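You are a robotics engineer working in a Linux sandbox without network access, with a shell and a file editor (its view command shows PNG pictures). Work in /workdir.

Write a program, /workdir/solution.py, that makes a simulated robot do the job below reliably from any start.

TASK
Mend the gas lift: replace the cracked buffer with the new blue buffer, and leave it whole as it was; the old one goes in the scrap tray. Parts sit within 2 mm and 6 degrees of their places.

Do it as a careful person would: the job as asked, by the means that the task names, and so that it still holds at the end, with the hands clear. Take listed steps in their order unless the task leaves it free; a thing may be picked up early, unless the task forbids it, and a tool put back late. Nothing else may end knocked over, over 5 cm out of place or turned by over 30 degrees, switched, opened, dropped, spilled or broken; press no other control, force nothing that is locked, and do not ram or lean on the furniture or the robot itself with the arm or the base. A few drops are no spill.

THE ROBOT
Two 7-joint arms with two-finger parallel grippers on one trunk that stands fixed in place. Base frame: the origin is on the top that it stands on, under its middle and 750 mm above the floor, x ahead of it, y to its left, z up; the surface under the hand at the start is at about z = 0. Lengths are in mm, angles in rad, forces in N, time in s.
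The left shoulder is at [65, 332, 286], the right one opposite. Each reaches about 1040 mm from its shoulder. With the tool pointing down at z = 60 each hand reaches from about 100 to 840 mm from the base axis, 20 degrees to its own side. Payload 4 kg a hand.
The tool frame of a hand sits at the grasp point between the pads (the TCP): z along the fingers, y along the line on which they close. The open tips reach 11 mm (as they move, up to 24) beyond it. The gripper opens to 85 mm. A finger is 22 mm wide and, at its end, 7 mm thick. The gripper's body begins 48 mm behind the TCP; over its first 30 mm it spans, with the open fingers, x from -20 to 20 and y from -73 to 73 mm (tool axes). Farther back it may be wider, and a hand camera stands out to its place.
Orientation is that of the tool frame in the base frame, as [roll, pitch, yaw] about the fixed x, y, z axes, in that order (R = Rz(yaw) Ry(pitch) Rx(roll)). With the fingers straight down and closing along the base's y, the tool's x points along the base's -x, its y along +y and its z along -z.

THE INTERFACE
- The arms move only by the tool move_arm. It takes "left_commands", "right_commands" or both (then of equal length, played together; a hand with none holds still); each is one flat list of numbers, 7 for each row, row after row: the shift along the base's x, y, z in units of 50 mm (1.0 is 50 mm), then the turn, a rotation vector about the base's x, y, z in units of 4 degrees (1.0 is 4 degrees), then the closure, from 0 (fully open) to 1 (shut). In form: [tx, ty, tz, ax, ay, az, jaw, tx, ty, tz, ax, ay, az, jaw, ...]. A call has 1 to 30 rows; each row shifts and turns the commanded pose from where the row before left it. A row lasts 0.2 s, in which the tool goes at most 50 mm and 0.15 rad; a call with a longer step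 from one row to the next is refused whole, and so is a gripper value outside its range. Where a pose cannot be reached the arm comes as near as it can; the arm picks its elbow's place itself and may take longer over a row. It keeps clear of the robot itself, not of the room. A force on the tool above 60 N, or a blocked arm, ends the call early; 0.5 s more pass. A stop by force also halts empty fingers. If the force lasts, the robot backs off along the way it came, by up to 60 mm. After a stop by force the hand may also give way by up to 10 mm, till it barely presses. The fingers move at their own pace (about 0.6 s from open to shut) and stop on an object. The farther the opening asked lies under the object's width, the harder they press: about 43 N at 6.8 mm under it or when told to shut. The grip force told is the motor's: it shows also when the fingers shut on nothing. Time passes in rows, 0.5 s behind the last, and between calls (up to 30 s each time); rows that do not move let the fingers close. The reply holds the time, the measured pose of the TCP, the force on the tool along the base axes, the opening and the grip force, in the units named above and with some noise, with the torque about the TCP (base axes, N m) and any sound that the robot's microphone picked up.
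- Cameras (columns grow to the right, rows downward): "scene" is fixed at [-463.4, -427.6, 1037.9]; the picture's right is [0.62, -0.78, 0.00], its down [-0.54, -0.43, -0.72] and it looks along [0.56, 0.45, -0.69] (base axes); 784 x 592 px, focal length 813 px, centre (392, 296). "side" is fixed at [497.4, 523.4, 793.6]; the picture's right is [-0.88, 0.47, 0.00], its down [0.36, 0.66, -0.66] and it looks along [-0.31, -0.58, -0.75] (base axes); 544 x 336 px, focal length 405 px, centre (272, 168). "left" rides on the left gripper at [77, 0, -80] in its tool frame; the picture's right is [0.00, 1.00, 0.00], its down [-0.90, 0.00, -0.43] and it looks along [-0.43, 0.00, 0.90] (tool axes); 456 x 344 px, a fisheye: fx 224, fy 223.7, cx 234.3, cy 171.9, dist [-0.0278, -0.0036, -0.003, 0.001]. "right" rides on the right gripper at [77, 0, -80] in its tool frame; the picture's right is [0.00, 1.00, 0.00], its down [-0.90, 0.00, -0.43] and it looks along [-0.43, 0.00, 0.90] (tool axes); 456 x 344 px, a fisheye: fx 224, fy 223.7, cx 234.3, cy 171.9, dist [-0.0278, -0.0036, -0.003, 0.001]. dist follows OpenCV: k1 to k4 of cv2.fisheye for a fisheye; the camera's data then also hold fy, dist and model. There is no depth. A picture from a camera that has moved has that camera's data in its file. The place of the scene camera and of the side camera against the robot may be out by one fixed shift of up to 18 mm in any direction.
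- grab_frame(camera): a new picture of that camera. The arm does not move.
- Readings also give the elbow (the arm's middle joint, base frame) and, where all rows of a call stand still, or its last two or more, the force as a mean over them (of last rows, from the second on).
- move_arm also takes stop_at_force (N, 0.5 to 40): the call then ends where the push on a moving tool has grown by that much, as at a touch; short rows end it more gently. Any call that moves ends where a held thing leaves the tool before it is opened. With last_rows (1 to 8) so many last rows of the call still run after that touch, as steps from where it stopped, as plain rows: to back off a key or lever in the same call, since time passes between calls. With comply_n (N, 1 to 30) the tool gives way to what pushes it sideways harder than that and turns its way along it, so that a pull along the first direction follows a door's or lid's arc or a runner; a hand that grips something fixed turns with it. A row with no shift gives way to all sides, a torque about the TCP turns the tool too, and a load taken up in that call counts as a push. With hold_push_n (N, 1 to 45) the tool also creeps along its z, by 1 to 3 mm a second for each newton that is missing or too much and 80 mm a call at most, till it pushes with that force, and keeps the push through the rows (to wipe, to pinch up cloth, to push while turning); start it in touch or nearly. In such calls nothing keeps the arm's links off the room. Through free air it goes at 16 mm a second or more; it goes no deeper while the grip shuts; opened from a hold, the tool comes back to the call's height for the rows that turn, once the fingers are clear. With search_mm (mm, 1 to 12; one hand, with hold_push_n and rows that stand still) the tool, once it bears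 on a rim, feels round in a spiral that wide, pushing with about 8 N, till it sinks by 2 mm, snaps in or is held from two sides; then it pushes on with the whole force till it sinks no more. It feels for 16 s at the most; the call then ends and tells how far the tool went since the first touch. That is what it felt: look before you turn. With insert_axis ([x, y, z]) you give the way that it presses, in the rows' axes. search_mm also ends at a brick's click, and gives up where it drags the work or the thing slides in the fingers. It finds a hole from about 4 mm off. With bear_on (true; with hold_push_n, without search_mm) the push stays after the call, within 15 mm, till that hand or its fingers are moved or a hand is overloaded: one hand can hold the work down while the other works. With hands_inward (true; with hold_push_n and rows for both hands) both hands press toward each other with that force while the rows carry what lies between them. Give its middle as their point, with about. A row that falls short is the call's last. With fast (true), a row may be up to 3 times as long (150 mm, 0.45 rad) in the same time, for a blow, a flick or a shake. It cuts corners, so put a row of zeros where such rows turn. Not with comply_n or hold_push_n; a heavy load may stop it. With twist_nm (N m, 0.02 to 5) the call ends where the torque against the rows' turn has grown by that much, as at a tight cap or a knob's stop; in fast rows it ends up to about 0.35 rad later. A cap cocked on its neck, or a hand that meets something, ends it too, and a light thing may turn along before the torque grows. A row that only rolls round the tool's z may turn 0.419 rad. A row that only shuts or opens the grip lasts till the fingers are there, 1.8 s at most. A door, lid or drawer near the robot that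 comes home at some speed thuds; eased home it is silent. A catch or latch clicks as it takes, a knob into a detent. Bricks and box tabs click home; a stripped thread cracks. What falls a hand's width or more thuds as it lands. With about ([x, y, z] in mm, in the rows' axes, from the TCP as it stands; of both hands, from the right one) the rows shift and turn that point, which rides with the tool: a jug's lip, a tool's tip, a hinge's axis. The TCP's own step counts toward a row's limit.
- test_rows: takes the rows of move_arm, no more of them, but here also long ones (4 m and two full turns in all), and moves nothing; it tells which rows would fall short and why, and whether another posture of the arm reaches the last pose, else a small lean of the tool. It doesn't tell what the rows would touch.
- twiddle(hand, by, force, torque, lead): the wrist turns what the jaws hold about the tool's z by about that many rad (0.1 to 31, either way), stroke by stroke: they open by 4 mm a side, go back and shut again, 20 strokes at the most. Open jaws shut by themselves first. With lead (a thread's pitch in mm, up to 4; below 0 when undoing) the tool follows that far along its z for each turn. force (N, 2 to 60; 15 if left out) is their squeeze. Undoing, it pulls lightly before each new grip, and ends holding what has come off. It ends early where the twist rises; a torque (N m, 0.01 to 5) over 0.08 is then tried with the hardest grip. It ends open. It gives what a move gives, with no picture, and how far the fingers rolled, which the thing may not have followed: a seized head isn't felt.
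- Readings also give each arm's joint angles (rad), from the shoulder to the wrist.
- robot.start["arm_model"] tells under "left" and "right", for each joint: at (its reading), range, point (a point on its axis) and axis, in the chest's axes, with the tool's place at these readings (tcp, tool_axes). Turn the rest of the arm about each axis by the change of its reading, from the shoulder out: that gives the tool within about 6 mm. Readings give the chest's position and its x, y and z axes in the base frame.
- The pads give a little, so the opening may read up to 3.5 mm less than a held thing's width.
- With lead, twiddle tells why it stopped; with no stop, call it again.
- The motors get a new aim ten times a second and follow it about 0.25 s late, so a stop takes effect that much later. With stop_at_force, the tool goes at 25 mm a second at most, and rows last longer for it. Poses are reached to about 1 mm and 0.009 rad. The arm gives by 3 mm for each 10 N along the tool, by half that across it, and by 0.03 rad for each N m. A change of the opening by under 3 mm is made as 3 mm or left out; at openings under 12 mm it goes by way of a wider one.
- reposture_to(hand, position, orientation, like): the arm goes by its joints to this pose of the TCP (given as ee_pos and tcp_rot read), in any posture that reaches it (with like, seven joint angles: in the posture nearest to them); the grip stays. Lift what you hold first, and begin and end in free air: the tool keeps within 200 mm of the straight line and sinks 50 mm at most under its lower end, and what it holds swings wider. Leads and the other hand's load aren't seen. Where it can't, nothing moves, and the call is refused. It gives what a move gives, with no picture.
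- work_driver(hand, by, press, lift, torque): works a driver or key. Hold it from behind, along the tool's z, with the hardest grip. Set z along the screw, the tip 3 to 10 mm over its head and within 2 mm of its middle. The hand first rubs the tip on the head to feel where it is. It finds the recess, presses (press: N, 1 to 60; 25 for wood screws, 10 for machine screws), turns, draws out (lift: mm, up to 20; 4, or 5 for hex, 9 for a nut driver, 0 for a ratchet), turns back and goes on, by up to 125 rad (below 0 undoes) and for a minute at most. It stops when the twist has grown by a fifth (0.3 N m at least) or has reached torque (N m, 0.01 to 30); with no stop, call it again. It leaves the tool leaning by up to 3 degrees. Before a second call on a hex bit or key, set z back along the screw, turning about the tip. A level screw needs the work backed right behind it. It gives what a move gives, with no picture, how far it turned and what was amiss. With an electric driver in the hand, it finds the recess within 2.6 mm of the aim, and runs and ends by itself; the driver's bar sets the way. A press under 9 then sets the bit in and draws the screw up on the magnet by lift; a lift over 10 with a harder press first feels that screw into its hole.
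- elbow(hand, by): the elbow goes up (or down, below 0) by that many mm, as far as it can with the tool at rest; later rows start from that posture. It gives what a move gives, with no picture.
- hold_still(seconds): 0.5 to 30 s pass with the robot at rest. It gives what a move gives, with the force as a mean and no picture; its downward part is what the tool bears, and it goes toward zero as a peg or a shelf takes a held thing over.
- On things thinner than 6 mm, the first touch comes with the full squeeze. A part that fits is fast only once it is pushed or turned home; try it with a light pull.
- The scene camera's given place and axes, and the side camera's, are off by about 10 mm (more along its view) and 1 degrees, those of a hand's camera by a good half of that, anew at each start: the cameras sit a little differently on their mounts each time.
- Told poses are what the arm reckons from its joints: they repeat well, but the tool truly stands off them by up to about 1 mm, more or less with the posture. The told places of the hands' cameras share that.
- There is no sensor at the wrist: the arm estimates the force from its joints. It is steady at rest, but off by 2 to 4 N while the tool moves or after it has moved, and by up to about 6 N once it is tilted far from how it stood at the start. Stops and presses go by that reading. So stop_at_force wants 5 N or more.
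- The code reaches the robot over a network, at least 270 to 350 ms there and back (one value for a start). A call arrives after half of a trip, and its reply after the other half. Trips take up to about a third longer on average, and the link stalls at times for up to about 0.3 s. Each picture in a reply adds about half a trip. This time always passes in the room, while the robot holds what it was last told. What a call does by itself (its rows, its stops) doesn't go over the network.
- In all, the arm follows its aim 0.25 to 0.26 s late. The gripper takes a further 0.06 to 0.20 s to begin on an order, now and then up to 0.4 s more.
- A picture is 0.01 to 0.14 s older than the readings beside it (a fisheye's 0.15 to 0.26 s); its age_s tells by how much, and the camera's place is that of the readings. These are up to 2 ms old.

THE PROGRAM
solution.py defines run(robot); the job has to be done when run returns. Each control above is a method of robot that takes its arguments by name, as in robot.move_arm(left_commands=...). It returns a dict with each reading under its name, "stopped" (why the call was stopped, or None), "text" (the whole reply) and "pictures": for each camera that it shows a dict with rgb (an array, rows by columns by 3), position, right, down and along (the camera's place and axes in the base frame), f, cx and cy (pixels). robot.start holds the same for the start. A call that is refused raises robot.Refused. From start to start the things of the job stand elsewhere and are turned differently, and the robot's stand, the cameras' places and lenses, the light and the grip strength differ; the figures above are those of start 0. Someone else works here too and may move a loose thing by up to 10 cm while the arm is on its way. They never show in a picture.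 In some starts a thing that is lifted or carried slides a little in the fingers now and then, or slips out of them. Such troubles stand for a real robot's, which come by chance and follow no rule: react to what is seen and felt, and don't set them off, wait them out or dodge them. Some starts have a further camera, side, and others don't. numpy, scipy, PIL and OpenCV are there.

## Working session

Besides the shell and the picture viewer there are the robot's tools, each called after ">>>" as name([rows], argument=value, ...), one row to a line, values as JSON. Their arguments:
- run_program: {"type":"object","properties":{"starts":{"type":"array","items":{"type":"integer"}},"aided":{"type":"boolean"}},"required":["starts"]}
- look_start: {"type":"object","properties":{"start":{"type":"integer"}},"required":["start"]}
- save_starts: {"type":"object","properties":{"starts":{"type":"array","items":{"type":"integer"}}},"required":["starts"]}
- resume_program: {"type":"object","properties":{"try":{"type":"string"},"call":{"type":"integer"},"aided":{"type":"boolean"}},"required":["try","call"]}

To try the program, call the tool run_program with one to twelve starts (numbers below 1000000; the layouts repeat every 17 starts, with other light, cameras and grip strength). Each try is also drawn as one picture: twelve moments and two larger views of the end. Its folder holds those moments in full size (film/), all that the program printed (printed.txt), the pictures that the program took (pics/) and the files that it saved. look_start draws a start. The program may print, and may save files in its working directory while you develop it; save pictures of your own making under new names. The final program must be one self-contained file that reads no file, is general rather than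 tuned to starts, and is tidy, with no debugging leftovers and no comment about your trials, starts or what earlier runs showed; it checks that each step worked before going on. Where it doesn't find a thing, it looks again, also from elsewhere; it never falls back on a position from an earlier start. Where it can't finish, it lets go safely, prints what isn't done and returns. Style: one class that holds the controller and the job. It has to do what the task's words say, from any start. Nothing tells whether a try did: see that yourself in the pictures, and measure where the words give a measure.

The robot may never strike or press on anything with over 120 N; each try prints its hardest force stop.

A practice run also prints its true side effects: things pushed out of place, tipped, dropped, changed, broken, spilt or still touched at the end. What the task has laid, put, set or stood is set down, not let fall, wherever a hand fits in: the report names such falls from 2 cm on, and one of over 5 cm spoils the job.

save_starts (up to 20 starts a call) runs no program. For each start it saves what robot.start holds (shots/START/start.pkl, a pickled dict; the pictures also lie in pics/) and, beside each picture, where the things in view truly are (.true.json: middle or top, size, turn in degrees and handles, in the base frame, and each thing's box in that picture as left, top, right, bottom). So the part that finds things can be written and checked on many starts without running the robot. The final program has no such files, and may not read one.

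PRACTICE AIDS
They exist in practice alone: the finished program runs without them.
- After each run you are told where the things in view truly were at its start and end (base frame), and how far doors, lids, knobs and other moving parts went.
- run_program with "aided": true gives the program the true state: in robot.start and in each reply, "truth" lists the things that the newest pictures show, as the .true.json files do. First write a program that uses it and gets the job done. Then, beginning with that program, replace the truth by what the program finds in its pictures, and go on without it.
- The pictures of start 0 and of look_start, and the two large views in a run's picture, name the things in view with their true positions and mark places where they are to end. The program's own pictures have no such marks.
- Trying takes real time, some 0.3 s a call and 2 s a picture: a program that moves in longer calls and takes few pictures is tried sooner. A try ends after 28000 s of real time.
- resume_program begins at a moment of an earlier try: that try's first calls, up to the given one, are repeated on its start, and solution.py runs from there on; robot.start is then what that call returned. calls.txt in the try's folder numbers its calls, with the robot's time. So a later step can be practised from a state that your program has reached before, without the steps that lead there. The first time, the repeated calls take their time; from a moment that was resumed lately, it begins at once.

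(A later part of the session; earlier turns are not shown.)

```bash
cd /workdir && sed -n 420,900p core.py
```

```text
    @staticmethod
    def is_flat(part, site):
        return part.height < 3 and site.z < PEG_SEAT

    @staticmethod
    def is_tipped(part):
        return part.axis[2] < 1

    # The arm

    def read(self, name):
        return self.reading[f'{self.hand}_{name}']

    def use_arm(self, hand):
        self.hand = hand
        start = self.robot.start
        self.axes = self.measured_axes()
        self.aim = np.r_[self.read('ee_pos'), np.arctan2(-self.axes[0, 1], self.axes[1, 1]), 0.]
        self.shoulder = self.shoulder_of(hand)
        self.other_shoulder = self.shoulder_of('left' if hand == 'right' else 'right')
        away = self.aim[:2] - self.shoulder[:2]
        twist = np.sign(start['arm_model'][hand]['axis'][6][2]) * self.read('joint angles')[6]
        turned = self.aim[3] - np.arctan2(away[1], away[0]) - twist
        self.untwisted = np.pi + 2 * np.pi * np.round((turned - np.pi) / (2 * np.pi))
        view = as_view(start['pictures'][hand], self.casts[hand])
        self.tool_in_camera = (start[f'{hand}_ee_pos'] - view.eye) @ view.axes

    def shoulder_of(self, hand):
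        start = self.robot.start
        point = np.array(start['arm_model'][hand]['point'])
        return start['chest position'] + np.r_[point[0, :2], point[1, 2]] @ np.array(start['chest axes'])

    def rows(self, poses):
        rows, before, axes = [], self.aim, self.axes
        for pose in poses:
            turn = Rotation.from_matrix(tool_axes(pose) @ axes.T).as_rotvec()
            rows.append([*(pose - before)[:3] / 50, *np.degrees(turn) / 4, 1 - self.opening / FULL_OPENING])
            before, axes = pose, tool_axes(pose)
        return rows

    def command(self, rows):
        return {f'{self.hand}_commands': [float(value) for row in rows for value in row]}

    def reachable(self, poses):
        lengths = [np.linalg.norm(self.wrist(pose)) for pose in (self.aim, *self.steps(poses, 35))]
        if min(lengths) < min(REACH[0] - 13, lengths[0] - 1):
            return False
        text = self.robot.test_rows(**self.command(self.rows(poses)))['text']
        if 'fall short' in text: self.dev('REFUSED', np.array(poses[-1]), len(poses), text[:420].replace('\n', ' / '))  #D
        return 'fall short' not in text

    def steps(self, goals, stride, start=None):
        poses = [self.aim if start is None else start]
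        for goal in goals:
            change = goal - poses[-1]
            count = int(np.ceil(max(np.linalg.norm(change[:3]) / stride, np.linalg.norm(change[3:]) / .11, 1e-6)))
            poses.extend(np.linspace(poses[-1], goal, count + 1)[1:])
        return poses[1:]

    def drive(self, rows, **options):
        self.reading = self.robot.move_arm(**self.command(rows), **options)
        self.dev_text()  #D
        for line in self.reading['text'].splitlines():
            if line.startswith('heard'):
                self.heard += re.findall('pop|snap|thud', line)

    def play(self, poses, **options):
        """Goes through the poses, one a row. Tells whether the arm stopped on the way."""
        for first in range(0, len(poses), 30):
            chunk = poses[first:first + 30]
            self.drive(self.rows(chunk), **options)
            stopped = self.reading['stopped'] or 'out of reach' in self.reading['text']
            if stopped:
                self.aim = min(chunk, key=self.distance_to).copy()
                self.follow_tool()
                self.aim[2] = self.read('ee_pos')[2]
            else:
                self.aim, self.axes = chunk[-1].copy(), tool_axes(chunk[-1])
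            self.check_grip()
            if stopped:
                return True
        return False

    def measured_axes(self):
        return Rotation.from_euler('xyz', self.read('tcp_rot')).as_matrix()

    def distance_to(self, pose):
        return np.linalg.norm(pose[:3] - self.read('ee_pos')) + 100 * np.linalg.norm(tool_axes(pose) - self.measured_axes())

    def follow_tool(self):
        """Takes the measured pose as the commanded one where the two have parted."""
        place, measured = np.array(self.read('ee_pos')), self.measured_axes()
        self.aim[:3] = np.where(abs(place - self.aim[:3]) > .8, place, self.aim[:3])
        parted = Rotation.from_matrix(measured @ tool_axes(self.aim).T)
        self.axes = measured if parted.magnitude() > .015 else tool_axes(self.aim)
        if parted.magnitude() > .04:
            self.aim[3:] += parted.as_rotvec() @ np.c_[UP, measured[:, 1]]

    def check_grip(self):
        if self.held is not None and self.read('width') < self.opening + 2:
            part, self.held, self.hang = self.held, None, FINGER
            part.stray = True
            raise RuntimeError(f'the {part.name} slipped out of the fingers')

    def move(self, *goals, stride=35.):
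        """A move through free air that ends at rest. It is made up for once if it ends astray."""
        for way in (goals, goals[-1:]):
            if self.play(self.steps(way, stride) + [goals[-1]] * 3):
                raise RuntimeError(f"the arm stopped: {self.reading['stopped'] or 'out of reach'}")
            astray = np.linalg.norm(self.read('ee_pos') - self.aim[:3])
            self.follow_tool()
            if astray < 4:
                return
            self.dev('ASTRAY', self.aim - goals[-1])  #D
        raise RuntimeError('the arm did not get to where it was sent')

    def feel_down(self, lowest, expected):
        """Sinks till it touches, and tells whether it did. At an unexpected height a touch has to come twice."""
        last = np.inf
        while self.aim[2] > lowest + .6:
            heights = [self.aim[2]]
            while heights[-1] > lowest:
                close = any(z - 3 < heights[-1] < z + 7 for z in (*expected, last))
                heights.append(max(lowest, heights[-1] - (1. if close else 4.)))
            poses = [self.aim + (z - self.aim[2]) * RISE for z in heights[1:]]
            if not self.play(poses + poses[-1:], stop_at_force=7):
                break
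            self.dev('touch', self.aim[2] - np.array(expected))  #D
            if any(abs(self.aim[2] - z) < 1 for z in (*expected, last)):
                return True
            last = self.aim[2]
        return False

    def press(self, force, **options):
        """Pushes straight down with a steady force."""
        self.drive(self.rows([self.aim] * (2 if options else 10)), hold_push_n=force, **options)
        self.aim[:3] = self.read('ee_pos') - (0 if options else GIVE * force) * UP
        self.axes = self.measured_axes()
        self.check_grip()

    def set_jaws(self, *openings):
        self.drive([[0] * 6 + [1 - opening / FULL_OPENING] for opening in openings])
        self.opening = openings[-1]

    def route(self, start, goal, hang):
        """Up, across and down, as high as the things on the way need and the arm's length allows."""
        distance, leaning = np.linalg.norm((goal - start)[:2]), max(abs(start[4]), abs(goal[4])) > .5
        if distance < 25 and abs(goal - start)[3:].max() < .2:
            return [goal]
        line, things = np.linspace(start, goal, 7), self.obstacles()
        near = np.linalg.norm(line[:, None, :2] - things[:, :2], axis=-1).min(0) < things[:, 2] + 135
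        height = max(start[2], goal[2], CRUISE[0] * (distance > 200 or leaning), *(things[near, 3] + hang + 20))
        for pose in line:
            pose[2] = min(height, CRUISE[1])
            while pose[2] > min(start[2], goal[2]) + 5 and not leaning and (
                    self.overreach(pose) > max(self.overreach(pose - 5 * RISE), 4)):
                pose[2] -= 5
        return [*line, goal]

    def can_travel(self, goal):
        return self.reachable(self.route(self.aim, goal, self.hang))

    def travel(self, goal, gently=False):
        if not self.can_travel(goal):
            raise RuntimeError('a place is out of reach')
        way = self.route(self.aim, goal, self.hang)
        if gently and way[:-1]:
            self.move(*way[:-1])
            way = way[-1:]
        self.move(*way, stride=12 if gently else 35)

    # Choosing how to stand

    def wrist(self, pose):
        return pose[:3] - WRIST * tool_axes(pose)[:, 2] - self.shoulder

    def overreach(self, pose):
        """By about how far a pose lies outside the easy range of the elbow and of the wrist's bend."""
        wrist = self.wrist(pose)
        length = np.linalg.norm(wrist)
        cosine = (length ** 2 + FOREARM ** 2 - UPPER_ARM ** 2) / (2 * length * FOREARM)
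        forearm_rise = np.arcsin(wrist[2] / length) - np.arccos(np.clip(cosine, -1, 1))
        bend = forearm_rise + pose[4] * np.cos(pose[3] - np.arctan2(wrist[1], wrist[0]))
        return max(REACH[0] - length, length - REACH[1], 200 * (bend - .38), 0)

    def obstacles(self, but=None):
        """Upright cylinders (x, y, radius, top) that the hand has to keep clear of."""
        things = [[*self.stand.pose[:2], 17 if self.tube.site and not self.tube.site.pinned else 27, ROD_TOP + 4],
                  [*self.stand.pose[:2], 23, 50]]
        things += [[*self.where(peg), 7, PEG_TOP] for peg in self.pegs + self.pins]
        for part in self.loose_parts():
            ends = (-.4, 0, .4) if self.is_tipped(part) else (0,)
            things += [[*self.where(part.site) + end * part.height * part.axis[:2], part.radius,
                        part.site.z + 2 * depth(part, part.axis) + 2] for end in ends if part is not but]
        return np.array(things)

    def loose_parts(self):
        return [part for part in self.parts if part.site and not self.is_seat(part.site)]

    def strain(self, pose, rise=0.):
        """A cost for working from a pose up to rise above it: zero if it is in easy reach."""
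        wrist = self.wrist(pose)
        twist = pose[3] - np.arctan2(wrist[1], wrist[0]) - self.untwisted
        cost = .4 * max(self.overreach(pose), self.overreach(pose + rise * RISE)) + 20 * max(abs(twist) - 2.45, 0)
        return cost + .15 * max(205 - np.linalg.norm((wrist + self.shoulder - self.other_shoulder)[:2]), 0)

    def crowding(self, pose, opening, obstacles, floor=0.):
        """A cost for how near the hand comes to things that rise above a floor: zero if it has room."""
        fingers = [[x, side * (opening / 2 + y), z, radius] for x in (-6, 6) for side in (-1, 1)
                   for y, z, radius in ((0, 18, 7), (4, 18, 7), (8, 0, 10))]
        spheres = np.r_[HAND, fingers]
        centres = pose[:3] + spheres[:, :3] @ tool_axes(pose).T
        xy, z, radii = centres[:, :2], centres[:, 2], spheres[:, 3]
        beside = np.c_[np.linalg.norm(xy[:, None] - obstacles[:, :2], axis=-1) - obstacles[:, 2],
                       beyond(self.stand, xy), beyond(self.board, xy), abs(beyond(self.tray, xy) + 1) - 1]
        tops = np.r_[obstacles[:, 3], PLATE_TOP, BOARD_TOP, TRAY_RIM]
        above = z[:, None] - tops
        gaps = np.hypot(np.maximum(beside, 0), np.maximum(above, 0)) + np.minimum(np.maximum(beside, above), 0)
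        gaps = np.r_[gaps[:, tops > floor].min(1, initial=99) - radii, (z - floor - radii)[:len(HAND)]]
        if self.table:
            gaps = np.r_[gaps, (self.headroom(xy) + .5 * z - radii)[z - radii < CRUISE[0]]]
        return .5 * max(6 - gaps.min(), 0)

    def grasp_pose(self, part, yaw, lean):
        """The pose that grips a part where it is. The fingers' low corner is as low whatever the lean."""
        site, slope = part.site, abs(np.sin(lean)) + 1e-9
        if self.is_tipped(part):
            waist = max(depth(part, part.axis), 10)
            inside = min(11, (waist - 2 - 4 * np.cos(lean)) / slope)
            behind = min(13, (waist - 2 - inside * slope) / np.cos(lean))
            offset = tool_axes([0, 0, 0, yaw, lean]) @ [np.sign(lean) * (inside - 11), 0, FINGER - behind]
            return np.r_[at_height(self.where(site), site.z + waist) - offset, yaw, lean]
        hang, reach, inside = part.hang + part.trim, 18, min(11, .3 * max(part.height, 6) / slope)
        if self.is_flat(part, site):
            hang, reach, inside = FINGER - .4, FINGER, 1
        ahead = np.sign(lean) * (reach * slope - 11 + inside)
        height = site.z + hang - FINGER * (1 - np.cos(lean)) + 11 * slope
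        return np.r_[self.where(site) + ahead * heading(yaw), height, yaw, lean]

    def middle(self, part):
        return at_height(self.where(part.site), part.site.z + depth(part, part.axis))

    def grip_at(self, part, pose):
        middle, axis = [self.middle(part) - pose[:3], part.axis] @ tool_axes(pose)
        return SimpleNamespace(middle=middle, axis=axis, width=part.height if abs(axis[1]) > .7 else 2 * part.radius)

    def put_pose(self, part, grip, site, yaw, lean):
        """The pose that rests a held part on a site."""
        axes = tool_axes([0, 0, 0, yaw, lean])
        return np.r_[at_height(self.where(site), site.z + depth(part, axes @ grip.axis)) - axes @ grip.middle, yaw, lean]

    def lift_at(self, part, site):
        """How far the hand hovers above its grasp at a site."""
        return 16. if self.is_flat(part, site) else max(site.top - site.z, min(part.height, 10)) + HOVER

    @staticmethod
    def opening_for(width):
        return width + max(11, .4 * width)

    def easiest(self, part, site, width, poses, liked_yaw):
        """(cost, pose) of the two easiest of some poses for handling a part at a site."""
        obstacles = self.obstacles(part)
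        obstacles = obstacles[np.linalg.norm(obstacles[:, :2] - self.where(site), axis=1) > 6 + 15 * (site.z > 50)]
        costs = [self.strain(pose, self.lift_at(part, site)) + .5 * abs(pose[3] - liked_yaw)
                 + self.crowding(pose, self.opening_for(width), obstacles, min(site.z, PLATE_TOP)) for pose in poses]
        return [(costs[index], poses[index]) for index in np.argsort(costs)[:2]]

    def yaws(self, step):
        return self.work_yaw + np.radians(np.arange(-300, 301, step))

    def holds(self, part):
        """The ways to hold a part, as (yaws to choose from, lean, further lean that turns it on the way)."""
        if self.held:
            return [([], self.aim[4], 0)]
        yaws = self.yaws(6 if part.stray else 12)
        if not self.is_tipped(part):
            least, most = FLAT_LEAN * self.is_flat(part, part.site), .6 if part.stray else part.lean
            return [(yaws, lean, 0) for lean in np.arange(-8, 9) * .075 if least - .01 < abs(lean) < most + .01]
        choices, turn = [yaws], np.arccos(part.axis[2]).clip(1.2, 1.9) if part is self.tube else 1.25
        if part.axis[2] > -1:
            toward = np.arctan2(part.axis[1], part.axis[0])
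            toward += np.round((self.work_yaw - toward) / np.pi) * np.pi
            choices = [toward + np.pi * (quarters / 2 + np.array([-2, 0]))
                       for quarters in ((0, 2) if part is self.tube else (0, 1, 2, 3))]
        leans = np.arange(-4, 3) * .15
        return [(yaws, *way) for yaws in choices for lean in leans
                for way in ((lean, 0), (lean, turn), (lean + turn, -turn))]

    def plan(self, part, targets):
        """The target, and the poses at both ends, of the easiest way to bring a part to one of the targets.

        A part that has fallen over is turned toward upright on the way, if there is room for that.
        """
        plans, liked_yaw = [], self.work_yaw + self.is_tipped(part) * self.random.uniform(-1.5, 1.5)
        for yaws, lean, turn in self.holds(part):
            starts, grip = [(0, None)] * 2, self.grip
            if not self.held:
                poses = [self.grasp_pose(part, yaw, lean) for yaw in yaws]
                grip = self.grip_at(part, poses[0])
                starts = self.easiest(part, part.site, grip.width, poses, self.work_yaw)
            rise = (tool_axes([0, 0, 0, 0, lean + turn]) @ grip.axis)[2]
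            quarters = round(np.arccos(np.clip(abs(rise) if part.bore else rise, -1, 1)) / (np.pi / 2))
            cost = 12 * quarters + 4 * (abs(lean) + abs(lean + turn))
            if turn and quarters >= round(np.arccos(part.axis[2]) / (np.pi / 2)) or starts[0][0] > 40:
                continue
            for target in targets:
                poses = [self.put_pose(part, grip, target, yaw, lean + turn) for yaw in self.yaws(12)]
                ends = self.easiest(part, target, grip.width, poses, liked_yaw)
                plans += [(cost + first + second, target, start, end)
                          for (first, start), (second, end) in zip(starts, ends)]
        for cost, target, start, end in sorted(plans, key=lambda plan: plan[0])[:40]:
            way = [self.aim]
            if not self.held:
                above = start + self.lift_at(part, part.site) * RISE
                way = [*self.route(self.aim, above, FINGER), start, above]
            hover = end + self.lift_at(part, target) * RISE
            if self.reachable([*way, *self.route(way[-1], hover, end[2] - target.z), end]):
                self.dev('plan', part.name, cost, start, end)  #D
                return target, start, end
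        raise RuntimeError(f'there is no way to carry the {part.name}')

    # Seeing

    def look(self):
        view = as_view(self.robot.grab_frame(camera=self.hand)['pictures'][self.hand], self.casts[self.hand])
        self.dev_picture()  #D
        view.tool = view.eye + view.axes @ self.tool_in_camera
        return remounted(view, self.mount)

    def survey(self):
        """Finds the stand, the board and the tray roughly, from higher up if the first pictures don't do."""
        views = [as_view(self.robot.start['pictures'][name], cast) for name, cast in self.casts.items()]
        for attempt in range(2):
            scores = {}
            for thing in self.slabs:
                thing.pose, scores[thing.name] = find_square(views, thing)
            self.dev('survey', scores)  #D
            if min(scores.values()) > .45:
                return
            views = []
            for hand in ('left', 'right'):
                self.use_arm(hand)
                self.move(np.r_[self.shoulder[0] + 330, .6 * self.shoulder[1], 480, self.aim[3], 0])
                views.append(self.look())
        raise RuntimeError(f'the {min(scores, key=scores.get)} was not found')

    def choose_arm(self):
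        """Takes the arm with the most reach to spare, and puts the other one aside."""
        places = ((self.stand, 190, 0), (self.stand, 360, 0), (self.board, 40, 0), (self.tray, 35, 90))

        def spare(hand):
            lengths = [(np.linalg.norm(np.r_[thing.pose[:2], z + WRIST] - self.shoulder_of(hand)), allowance)
                       for thing, z, allowance in places]
            return min(min(length - REACH[0], REACH[1] - length) + allowance for length, allowance in lengths)

        idle, working = sorted(('left', 'right'), key=spare)
        self.dev('arm', working, spare(working), spare(idle))  #D
        pegs = self.board.pose[:2] + grid((0, 0), 60, 60).reshape(-1, 2)
        ends = np.r_[pegs, [self.stand.pose[:2], self.tray.pose[:2]]]
        self.use_arm(idle)
        self.fold_arm(np.linspace(self.shoulder_of(working)[:2], ends, 12).reshape(-1, 2))
        self.use_arm(working)

        def strain(yaw):
            poses = [np.r_[xy, 40, yaw, 0] for xy in pegs]
            return (3 * self.strain(np.r_[self.stand.pose[:2], 200, yaw, 0]) + .05 * abs(yaw - self.aim[3]) + np.mean(
                [self.strain(pose) + self.crowding(pose, 36, self.obstacles(), BOARD_TOP) for pose in poses]))

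        self.work_yaw = min(self.aim[3] + np.arange(-3.2, 3.3, .1), key=strain)

    def fold_arm(self, busy):
        """Draws the hand in to its shoulder, and swings it no farther than it takes to leave busy places free."""
        away = self.aim[:2] - self.shoulder[:2]
        bearing = np.arctan2(away[1], away[0])

        def folded(swing):
            return np.r_[self.shoulder[:2] + 165 * heading(bearing + swing), 440, self.aim[3] + swing, 0]

        def cost(swing):
            return max(250 - np.linalg.norm(busy - folded(swing)[:2], axis=1).min(), 0) / 30 + abs(swing)

        for swing in sorted(np.sign(self.shoulder[1]) * np.arange(0, 2.5, .1), key=cost):
            way = [folded(part) for part in np.linspace(0, swing, 6)]
            if self.reachable(way):
                self.dev('fold', swing, cost(swing), way[-1])  #D
                self.move(*way)
                return

    def calibrate(self):
        """Finds how the camera truly sits on the hand, by looking at the stand and the board from all sides."""
        away = self.stand.pose[:2] - self.shoulder[:2]
        inward = np.sign(np.arctan2(away[1], away[0]) + self.untwisted - self.work_yaw)
        views = []
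        for turn, ahead, z in ((0, 30, 340), (1, 40, 290), (2, 0, 265), (2, 65, 250), (1, 0, 265), (0, 65, 250),
                               (0, 0, 265)):
            yaw = self.work_yaw + inward * turn
            goal = np.r_[self.stand.pose[:2] + ahead * heading(yaw), z, yaw, 0]
            if self.can_travel(goal):
                self.travel(goal)
                views.append(self.look())
                if len(views) == 1:
                    self.stand.pose = find_square(views, self.stand)[0]
        if len(views) < 4:
            raise RuntimeError('the stand is out of reach')
        self.stand.pose, self.board.pose = (find_square(views, thing)[0] for thing in (self.stand, self.board))

        def outlines(values):
            lines = []
            for view in (remounted(view, values[:6]) for view in views):
                lines += [slab_outline(view, values[6:9], self.stand.half, self.stand.top),
                          slab_outline(view, values[9:12], values[12:14], self.board.top),
                          round_outline(view, values[6:8] + values[14:], cap.radius, cap.seat, cap.seat + 13.5)]
            return lines

        cap = self.cap
        fields = [tinted(view, tint) for view in views for tint in (self.stand.tint, self.board.tint, (1, -1, 0))]
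        guess = np.r_[np.zeros(6), self.stand.pose, self.board.pose, self.board.half, 0, 0]
        spread = [6] * 3 + [.012] * 3 + [10, 10, .1] * 2 + [3, 3, 1, 1]
        values, share = fit_outlines(fields, outlines, guess, spread, (20, 14, 10, 6, 3, 2))
        self.dev('calibration', len(views), share, values[:3], 1000 * values[3:6], values[6:])  #D
        if share < .5:
            raise RuntimeError('the stand and the board could not be measured')
        self.mount, self.stand.pose, self.board.pose, self.board.half = np.split(values[:14], [6, 9, 12])
        self.views = [remounted(view, self.mount) for view in views]
        self.track(self.stand, self.views[-1])
        rod = fit_outlines(fields[-1:], lambda xy: [round_outline(self.views[-1], xy, cap.radius, cap.seat,
                                                                  cap.seat + 13.5)], values[6:8], [3, 3], (4, 2))[0]
        self.rod = self.site(self.stand, rod, ROD_TOP)
        self.dev('rod offset', self.rod.spot)  #D
        for part in (*self.covering, self.old_buffer):
            part.site = self.seat(part)

    def track(self, thing, view):
        """Updates the pose of the stand, the board or the tray from a view. Tells whether it was seen."""
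        if thing is self.tray:
            pose, score = find_square([view], thing)
            self.dev('track tray', pose, score)  #D
            if score > .55:
                thing.pose = pose
            return score > .55
        field, guess = tinted(view, thing.tint), thing.pose
        for attempt in range(2):
            pose, share = fit_outlines([field], lambda pose: [slab_outline(view, pose, thing.half, thing.top)],
                                       guess, [10, 10, .1], (10, 5, 2))
            self.dev('track', thing.name, pose - thing.pose, share)  #D
            if share > .4:
                thing.pose = pose
                return True
            guess = find_square([view], thing)[0]
            guess[2] += np.round((thing.pose[2] - guess[2]) / (np.pi / 2)) * np.pi / 2
        return False

    def overlook(self, xy, z, yaw=None):
        """A view down on a place, from a pose within easy reach near it, with the camera facing along a yaw."""
        yaws = self.work_yaw + (np.array([0, -.6, .6]) if yaw is None else np.arange(-3, 3.1, .6))
        obstacles, facing = self.obstacles(), heading(self.work_yaw if yaw is None else yaw)
        choices = [np.r_[cell, z, turned, 0] for cell in grid(xy, 120, 20).reshape(-1, 2) for turned in yaws]

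        def cost(pose):
            off_centre = np.linalg.norm(pose[:2] - 15 * heading(pose[3]) - xy)
            sight = clear_line(pose[:3] + tool_axes(pose) @ CAMERA, at_height(xy, 10), obstacles[:1])
            return (self.strain(pose) + self.crowding(pose, self.opening, obstacles) + off_centre / 40
                    + np.linalg.norm(heading(pose[3]) - facing) + .1 * max(15 - sight, 0) * (z < ROD_TOP))

        for pose in sorted(choices, key=cost)[:40:4]:
            if self.can_travel(pose):
                self.travel(pose)
                return self.look()
        raise RuntimeError('a place to look at is out of reach')

    def map_board(self):
        """Finds the pegs and the new buffer."""
        view = self.overlook(self.board.pose[:2], 130)
        self.views.append(view)
        if not self.track(self.board, view):
            raise RuntimeError('the peg board was not found')
        rims = [(7, 0, False), (7, PEG_SEAT - BOARD_TOP, True), (3, PEG_TOP - BOARD_TOP - 1, True)]
        cells = self.board.pose[:2] + grid((0, 0), 84, 1.5).reshape(-1, 2) @ spin(self.board.pose[2]).T
        scores = rim_scores(view, at_height(cells, BOARD_TOP), rims)
        for _ in range(8):
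            xy, score = match_rims(view, cells[scores.argmax()], BOARD_TOP, rims, 1.5)
```

```bash
cd /workdir && sed -n 900,1400p core.py
```

```text
            xy, score = match_rims(view, cells[scores.argmax()], BOARD_TOP, rims, 1.5)
            scores[np.linalg.norm(cells - xy, axis=1) < 20] = -1
            blue = colour_map([view], 'blue', at_height(grid(xy, 4, 2), PEG_SEAT)).mean()
            self.dev('peg', self.site(self.board, xy, 0).spot, score, blue)  #D
            if score > .14 and blue < .3:
                kind = self.pegs if score > .28 and len(self.pegs) < 5 else self.pins
                kind.append(self.site(self.board, xy, PEG_SEAT, PEG_TOP, True))
        self.map_table()
        for site in self.guesses(self.new_buffer, view)[:1]:
            self.new_buffer.site = self.sight(self.new_buffer, site, view)

    def map_table(self):
        """Notes where the first views showed the bare table top, and how far it is from there to tall things."""
        cells = grid(self.stand.pose, 480, 5)
        green = np.max([colour_map([view], 'green', at_height(cells, 0)) for view in self.views], 0) > .5
        bare = cv2.morphologyEx(np.uint8(green), cv2.MORPH_CLOSE, np.ones((2, 2), np.uint8)) > 0
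        low = bare | (np.min([beyond(slab, cells) for slab in self.slabs], 0) < 25)
        self.table = SimpleNamespace(cells=cells, bare=bare, headroom=distances(low) - distances(~low))

    def headroom(self, points):
        pixels = (np.reshape(points, (1, -1, 2)) - self.table.cells[0, 0])[..., ::-1] / 5
        return sample(self.table.headroom, pixels, cv2.INTER_LINEAR)[0]

    def ground(self, xy):
        """The site on whatever lies under a point: the stand's plate, the board, the tray or the table."""
        for slab in self.slabs:
            if beyond(slab, xy) < 0:
                return self.site(slab, xy, slab.floor, TRAY_RIM * (slab is self.tray))
        return self.site(None, xy, 0.)

    def floors(self, points):
        return np.max([slab.floor * (beyond(slab, points) < 0) for slab in self.slabs], 0)

    def match(self, part, xy, z, view, span):
        """The best place near xy for a part, and how well its rims match there, and whether the colour is right."""
        xy, score = match_rims(view, xy, z, part.rims, span)
        share = sample(coloured(view, part.colour), project(view, part.face + at_height(xy, z)),
                       cv2.INTER_LINEAR).mean()
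        self.last_match = score, share  #D
        return xy, score, share > (.55 if part.colour == 'steel' else .3)

    def sight(self, part, site, view):
        """The site of a part that shows at or near this one, or None."""
        span = 3 if site.pinned else max(7.5, .6 * part.radius)
        xy, score, in_colour = self.match(part, self.where(site), site.z, view, span)
        self.dev('sight', part.name, 'seat' if self.is_seat(site) else site.z, xy - self.where(site), self.last_match)  #D
        if score < .15 or not in_colour:
            return None
        return site if self.is_seat(site) else self.site(site.base, xy, site.z, site.top, site.pinned)

    def guesses(self, part, view):
        """The sites in a view where a part may be, the likeliest first."""
        metal, obstacles = part.colour in METALS, self.obstacles()
        places = find_circles(view, part.radius, 5 + part.rims[0][1]) if metal else find_blobs(view, part)
        sites = []
        for site in map(self.ground, places):
            xy = self.where(site)
            clear = clear_line(view.eye, at_height(xy, site.z + min(part.height, 30)), obstacles)
            if clear > 4 and self.headroom(xy) > 0 and (part.colour != self.tray.colour or beyond(self.tray, xy) > 15):
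                sites.append(site)
        if not metal:
            return sites[:3]
        sites += self.free_pegs(part) if part.colour == 'steel' else []
        matches = [self.match(part, self.where(site), site.z, view, 3 if site.pinned else 7.5) for site in sites]
        scores = np.array([score * (1 if in_colour else .5) for _, score, in_colour in matches])
        self.dev('guesses', part.name, scores)  #D
        return [sites[index] for index in np.argsort(-scores)[:3] if scores[index] > .2]

    def examine(self, part, site):
        """Looks closely for a part at about a site. Notes where it is and how it lies, if it is there."""
        xy, z = self.where(site), max(site.top, site.z + part.height) + FINGER + HOVER
        if part.colour in METALS or site.z >= PEG_SEAT:
            view = self.overlook(xy, z)
            if site.pinned:
                self.track(site.base, view)
            part.site, part.axis = self.sight(part, site, view), UP
            return
        views = [self.overlook(xy + way * heading(self.work_yaw + np.pi / 2), max(z, 100)) for way in (-55, 55)]
        standing, lying = (fit_shape(views, part, xy, self.floors, tips)
                           for tips in ((0, 0), (1.2 if part is self.tube else np.pi / 2, np.pi / 2)))
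        score, middle, axis = lying if lying[0] > standing[0] + .025 else standing
        self.dev('shape', part.name, standing[0], lying[0], middle, axis)  #D
        if score < .35:
            return
        if axis[2] == 1 and part is self.cap:
            hollow = np.mean([hollowness(view, part, middle, axis) for view in views])
            self.dev('hollow', hollow)  #D
            axis = -UP if hollow > 1.3 else UP
        elif axis[2] < 1 and not part.bore:
            hollow = [hollowness(self.overlook((middle + (part.height / 2 + 40) * end)[:2], middle[2] + 75,
                                               np.arctan2(-end[1], -end[0])), part, middle, end) for end in (axis, -axis)]
            self.dev('hollow', np.array(hollow))  #D
            axis = -axis if hollow[0] > hollow[1] else axis
        site = self.ground(middle[:2])
        part.site, part.axis = self.site(site.base, middle[:2], middle[2] - depth(part, axis), site.top), axis

    def search(self, part):
        """Yields the sites where a lost part may be: first where it is likely, then from views all over the table."""
        yield from part.leads
        part.stray = True
        if part is self.tube:
            yield self.site(self.stand, self.where(self.rod), ROD_TOP + 2 - part.height, ROD_TOP)
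        around = self.stand.pose[:2] + 170 * heading(np.arange(6) * np.pi / 3 + part.effort)
        tried = []
        for xy in (self.stand.pose[:2], self.board.pose[:2], self.tray.pose[:2], *around):
            try:
                view = self.overlook(xy, CRUISE[0] + 20)
            except RuntimeError:
                continue
            for slab in self.slabs:
                self.track(slab, view)
            for site in self.guesses(part, view):
                if all(np.linalg.norm(self.where(site) - place) > 10 for place in tried):
                    tried.append(self.where(site))
                    yield site

    def find(self, part):
        self.opening = FULL_OPENING
        for site in self.search(part):
            self.examine(part, site)
            if part.site:
                part.stray &= not part.site.pinned
                return
        raise RuntimeError(f'the {part.name} was not found')

    # Places for parts

    def room(self, xy, part):
        """The distance from a point to the nearest thing other than this part."""
        things = self.obstacles(part)
        return (np.linalg.norm(things[:, :2] - xy, axis=1) - things[:, 2]).min()

    def free_pegs(self, part):
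        """The pegs with room for a part round them."""
        return [peg for peg in self.pegs if all(
            np.linalg.norm(self.where(peg) - self.where(other.site)) > other.radius + part.radius + 6
            for other in self.loose_parts() if other is not part)]

    def parking(self, part):
        """Free places where a part can wait: pegs for washers, the table for the tube, else the bare board.

        The greasy washer may cling inside the tube and drop when that is set down. So the tube is first stood
        over the cap, whose top catches the washer where the fingers can get round it.
        """
        if self.is_tipped(part):
            return self.free_table(part)
        if part is self.old_buffer:
            return [self.ground(self.tray.pose[:2])]
        if part is self.tube:
            catcher = self.cap.site
            if self.is_seat(self.greasy_washer.site) and catcher and (
                    self.room(self.where(catcher), self.cap) > part.radius + 3):
                return [self.site(catcher.base, self.where(catcher), catcher.z, catcher.z + self.cap.height + 2)]
            return self.free_table(part)
        if part.colour == 'steel':
            return self.free_pegs(part)
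        cells = self.board.pose[:2] + grid((0, 0), 70, 5).reshape(-1, 2) @ spin(self.board.pose[2]).T
        rooms = np.array([self.room(xy, part) for xy in cells])
        costs = [self.strain(np.r_[xy, 35, self.work_yaw, 0], 150 if part is self.cap else 40) + .2 * max(42 - room, 0)
                 + 50 * (room < part.radius + 7) + 50 * (part is self.cap and room < 31)
                 for xy, room in zip(cells, rooms)]
        return self.best_of(self.board, BOARD_TOP, 40, cells, costs)

    def free_table(self, part):
        cells, free = self.table.cells, self.table.bare.copy()
        for slab in self.slabs:
            free[beyond(slab, cells) < 0] = False
        for other in self.loose_parts():
            free[np.linalg.norm(cells - self.where(other.site), axis=-1) < 50] &= other is part and self.is_tipped(part)
        room, headroom = (field[::4, ::4].ravel() for field in (distances(free), self.table.headroom))
        cells = cells[::4, ::4].reshape(-1, 2)[room > 50]
        cramped = (np.maximum(95 - room, 0) + 1.5 * np.maximum(125 - headroom, 0))[room > 50]
        posts = np.array([self.shoulder[:2], self.other_shoulder[:2], (0, 0)])
        costs = [self.strain(np.r_[xy, FINGER, self.work_yaw, 0], 300) + .05 * lack
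                 + .03 * max(240 - np.linalg.norm(xy - posts, axis=1).min(), 0)
                 + .003 * np.linalg.norm(xy - self.stand.pose[:2]) for xy, lack in zip(cells, cramped)]
        return self.best_of(None, 0., 70, cells, costs)

    def best_of(self, base, z, apart, cells, costs):
        """Sites at the cheapest few cells that lie well apart."""
        chosen = []
        for index in np.argsort(costs):
            if len(chosen) < 3 and costs[index] < min(costs) + 4 and all(
                    np.linalg.norm(cells[index] - xy) > apart for xy in chosen):
                chosen.append(cells[index])
        self.dev('sites', np.array(chosen), min(costs))  #D
        return [self.site(base, xy, z) for xy in chosen]

    # Handling

    def look_at(self, site):
        """A view from above a site. It is an error if the thing that bears the site has been moved."""
        view, expected = self.look(), self.where(site)
        if site.base and not (self.track(site.base, view) and np.linalg.norm(self.where(site) - expected) < 25):
            raise RuntimeError(f'the {site.base.name} is not where it was')
        return view

    def pick(self, part, pose):
        """Grips a part and lifts it. A flat washer often escapes; it is then left for another try."""
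        width, flat = self.grip_at(part, pose).width, self.is_flat(part, part.site)
        self.opening = self.opening_for(width)
        self.travel(pose + self.lift_at(part, part.site) * RISE, part.stray)
        view = self.look() if part.stray else self.look_at(part.site)
        site, part.leads = part.site, [part.site]
        if not self.is_tipped(part):
            site = part.site = self.sight(part, site, view)
        if site is None:
            raise RuntimeError(f'the {part.name} is not where it was')
        pose = self.grasp_pose(part, *pose[3:])
        offset = [0, np.median(self.jaw_middles)] + flat * self.random.normal(0, [.8, .5])
        above = np.r_[pose[:2] + (self.aim - np.r_[view.tool, 0, 0])[:2] - spin(pose[3]) @ offset, self.aim[2:]]
        self.play(self.steps([above - 8 * RISE], 10))
        if self.feel_down(pose[2] - 3 * flat, [pose[2] - 2 * (not flat)]):
            if self.aim[2] > pose[2] + 3:
                part.site = part.site if site.pinned else None
                raise RuntimeError(f'something is in the way of the {part.name}')
            self.play([self.aim + (1 if flat else 1.3) * RISE])
        self.set_jaws(*np.repeat(width + np.array([3, -1, -5] if flat else [6, 2.5, -1, -7]),
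                                 [2, 2, 4] if flat else [2, 2, 3, 4]))
        self.dev('grip', part.name, self.read('width'), self.read('finger_force'), self.read('force'), self.read('ee_pos') - pose[:3], offset)  #D
        too_wide = self.read('width') > width + 1.5
        if too_wide or self.read('width') < max(width - 3.5, self.opening + 2):
            if flat:
                self.set_jaws(*[self.opening_for(width)] * 3)
                self.move(above, stride=10)
                return
            part.trim = np.clip(part.trim + (.9 if too_wide else -.9), -1.8, 1.8)
            part.site = part.site if site.pinned else None
            raise RuntimeError(f'the {part.name} was not gripped')
        self.grip = self.grip_at(part, np.r_[pose[:2], self.aim[2:]])
        self.held, self.hang, part.site, part.leads = part, self.aim[2] - site.z, None, [site]
        start = self.aim
        self.play(self.steps([start + 16 * RISE], 1 if part is self.cap else 2))
        self.dev('lifted', self.read('force'), self.read('ee_pos') - self.aim[:3])  #D
        self.move(start + self.lift_at(part, site) * RISE, stride=12)

    def in_hand(self, view):
        """Where the held part is seen between the fingers, and whether it still sits as it was gripped."""
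        part, turn, z = self.held, spin(self.aim[3]), view.tool[2] - self.hang
        gripped = (view.tool + tool_axes(self.aim) @ self.grip.middle)[:2]
        if self.is_tipped(part):
            return gripped, False
        xy, score = match_rims(view, gripped, z, part.rims, 9)
        along, across = (xy - gripped) @ turn
        self.dev('in hand', part.name, along, across, score, self.read('width'))  #D
        if score < .17 or abs(across) > 3.2:
            return gripped, False
        self.jaw_middles.append(across)
        return gripped + turn @ [along, np.median(self.jaw_middles)], abs(along) < 3.5

    def put(self, part, site, pose):
        pose = self.put_pose(part, self.grip, site, *pose[3:])
        self.hang, part.leads = pose[2] - site.z, [site, *part.leads[:1]]
        self.travel(pose + self.lift_at(part, site) * RISE, self.is_tipped(part))
        view = self.look_at(site)
        xy, true_grip = self.in_hand(view)
        if self.is_seat(site) and not true_grip:
            raise RuntimeError(f'the {part.name} has slid in the fingers')
        pose[:2] = self.where(site) + view.tool[:2] - xy
        self.play(self.steps([pose + (self.aim[2] - pose[2] - 8) * RISE], 10))
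        if site.pinned:
            self.thread(part, site, pose)
        elif not self.feel_down(pose[2] - 12, [pose[2]]) or self.aim[2] > pose[2] + 16:
            raise RuntimeError(f'the {part.name} did not come down on free ground')
        self.let_go()
        doubtful = not site.pinned and (part.stray or not true_grip)
        part.site, part.leads, part.stray = site, [site], False
        washer = self.greasy_washer
        if part is self.tube and not site.pinned and self.is_seat(washer.site):
            under = self.site(site.base, self.where(site), site.z + self.cap.height * bool(site.top))
            washer.site, washer.leads = None, [under, washer.site]
        self.move(self.aim + self.lift_at(part, site) * RISE, stride=12)
        part.site = None if doubtful else self.sight(part, site, self.look_at(site))

    def thread(self, part, site, pose):
        """Lowers the held part over the rod or a peg, down to the pose, feeling for the hole where it catches."""
        entry = site.top + self.hang - (125 if part is self.tube else 0)
        slack = 3 if self.is_seat(site) else 4.5
        for attempt in range(3):
            if attempt:
                self.press(8, search_mm=4, insert_axis=[0, 0, -1])
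            if self.aim[2] > pose[2] + slack:
                self.feel_down(pose[2] - 8, [entry, pose[2]])
            short = self.read('ee_pos')[2] - pose[2]
            self.dev('down', attempt, short, self.aim[2] - entry, self.read('force'))  #D
            if -5 < short < slack:
                return
            if short < 0:
                break
        raise RuntimeError(f'the {part.name} did not go down to its place')

    def let_go(self):
        self.held, self.hang = None, FINGER
        self.set_jaws(*np.repeat([self.grip.width + 3, self.opening_for(self.grip.width)], 3))

    def carry(self, part, targets):
        """Brings a part, which may be in the hand already, to the handiest of the targets."""
        target, start, end = self.plan(part, targets)
        if not self.held:
            self.heard = []
            self.pick(part, start)
        if self.held:
            self.put(part, target, end)

    def cap_is_fast(self):
        return [sound for sound in self.heard if sound != 'thud'][-1:] == ['snap']

    def press_cap(self):
        """Presses the cap home with the shut fingers. If it won't snap, it is taken off to be set on anew."""
        site = self.cap.site
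        poses = [self.grasp_pose(self.cap, yaw, 0) for yaw in self.yaws(12)]
        yaw = self.easiest(self.cap, site, 0, poses, self.work_yaw)[0][1][3]
        top = site.z + self.cap.height + FINGER
        self.opening = 0.
        self.travel(np.r_[self.where(site), top + HOVER, yaw, 0])
        self.look_at(site)
        self.move(np.r_[self.where(site), top + 12, yaw, 0], stride=10)
        for attempt in range(2):
            if not self.cap_is_fast() and self.feel_down(top - 6, [top, top + 1]):
                self.dev('cap top', self.aim[2] - top)  #D
                self.press(45)
                self.dev('pressed', self.aim[2] - top, self.read('force'))  #D
                self.move(np.r_[self.where(site), top + 12, yaw, 0], stride=10)
        self.move(np.r_[self.where(site), top + HOVER, yaw, 0], stride=10)
        if not self.cap_is_fast():
            self.carry(self.cap, self.parking(self.cap))
            raise RuntimeError('the cap did not snap home')

    def back_off(self):
        """Rises clear of everything after a mishap, and looks where the stand, the board and the tray are."""
        if not self.held:
            self.set_jaws(*[min(self.opening + 18, FULL_OPENING)] * 4)
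        over_rod = np.linalg.norm(self.aim[:2] - self.stand.pose[:2]) < 60
        pose = np.r_[self.aim[:2], ROD_TOP + HOVER + self.hang if over_rod else CRUISE[0], self.aim[3:]]
        while not over_rod and pose[2] > self.aim[2] + 40 and not self.reachable([pose]):
            pose[2] -= 30
        self.move(pose, stride=12)
        view = self.look()
        for thing in self.slabs:
            self.track(thing, view)

    # The job

    def tube_hides(self, part):
        """Whether the tube has been stood over the place where a lost part is expected."""
        tube = self.tube.site
        return tube and not tube.pinned and part.site is None and (
            np.linalg.norm(self.where(tube) - self.where(part.leads[0])) < self.tube.radius)

    def next_step(self):
        """The part to see to next and what to do with it, from where all parts are; None when all is done."""
        def bring(part, targets):
            return part, lambda: self.carry(part, targets(part))

        if self.held:
            return bring(self.held, self.parking)
        if self.tube_hides(self.greasy_washer):
            return bring(self.tube, self.free_table)
        for part in (self.tube, *self.parts):
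            if part.site is None:
                return part, lambda: self.find(part)
            if self.is_tipped(part) or self.is_flat(part, part.site) or part.stray:
                return bring(part, self.parking)
        if self.old_buffer.site.base is not self.tray:
            return bring(next(part for part in self.parts if self.is_seat(part.site) or part is self.old_buffer),
                         self.parking)
        for part in (self.new_buffer, *self.covering[::-1]):
            if not self.is_seat(part.site):
                return bring(part, lambda _: [self.seat(part)])
        return None if self.cap_is_fast() else (self.cap, self.press_cap)

    def prepare(self):
        self.survey()
        self.choose_arm()
        self.calibrate()
        self.map_board()

    def mend(self):
        shaken = False
        while step := self.next_step():
            part, action = step
            part.effort += 1
            if part.effort > PATIENCE:
                raise RuntimeError(f'all tries with the {part.name} have failed')
            try:
                if shaken:
                    shaken = False
                    self.back_off()
                else:
                    action()
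            except (RuntimeError, self.robot.Refused) as mishap:
                self.dev('MISHAP', mishap, self.read('width'), self.aim)  #D
                self.robot.grab_frame(camera=self.hand); self.dev_picture()  #D
                print(f'Trying again because {mishap}.')
                part.effort += 2
                part.stray |= part is self.held
                shaken = True
        self.move(self.aim + 40 * RISE)

    def give_up(self):
        """Sets down what is held, wherever the hand is, and rises clear."""
        try:
            if self.held:
                self.feel_down(self.hang - 5, [self.hang])
                self.let_go()
            self.back_off()
        except (RuntimeError, self.robot.Refused) as trouble:
            print(f'The hand may not be clear: {trouble}.')

    def left_to_do(self):
        jobs = ['put the cracked buffer in the scrap tray'] * (
            self.old_buffer.site is None or self.old_buffer.site.base is not self.tray)
        jobs += [f'fit the {part.name}' for part in (self.new_buffer, *self.covering[::-1])
                 if not self.is_seat(part.site)]
        return ', '.join(jobs or ['press the cap home'])

    def run(self):
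        try:
            self.prepare()
            self.mend()
            print('The gas lift is mended.')
        except (RuntimeError, self.robot.Refused) as trouble:
            if self.rod:
                self.give_up()
            print(f'Stopped because {trouble}. Not done: {self.left_to_do()}.')


def run(robot):
    GasLiftRepair(robot).run()
```

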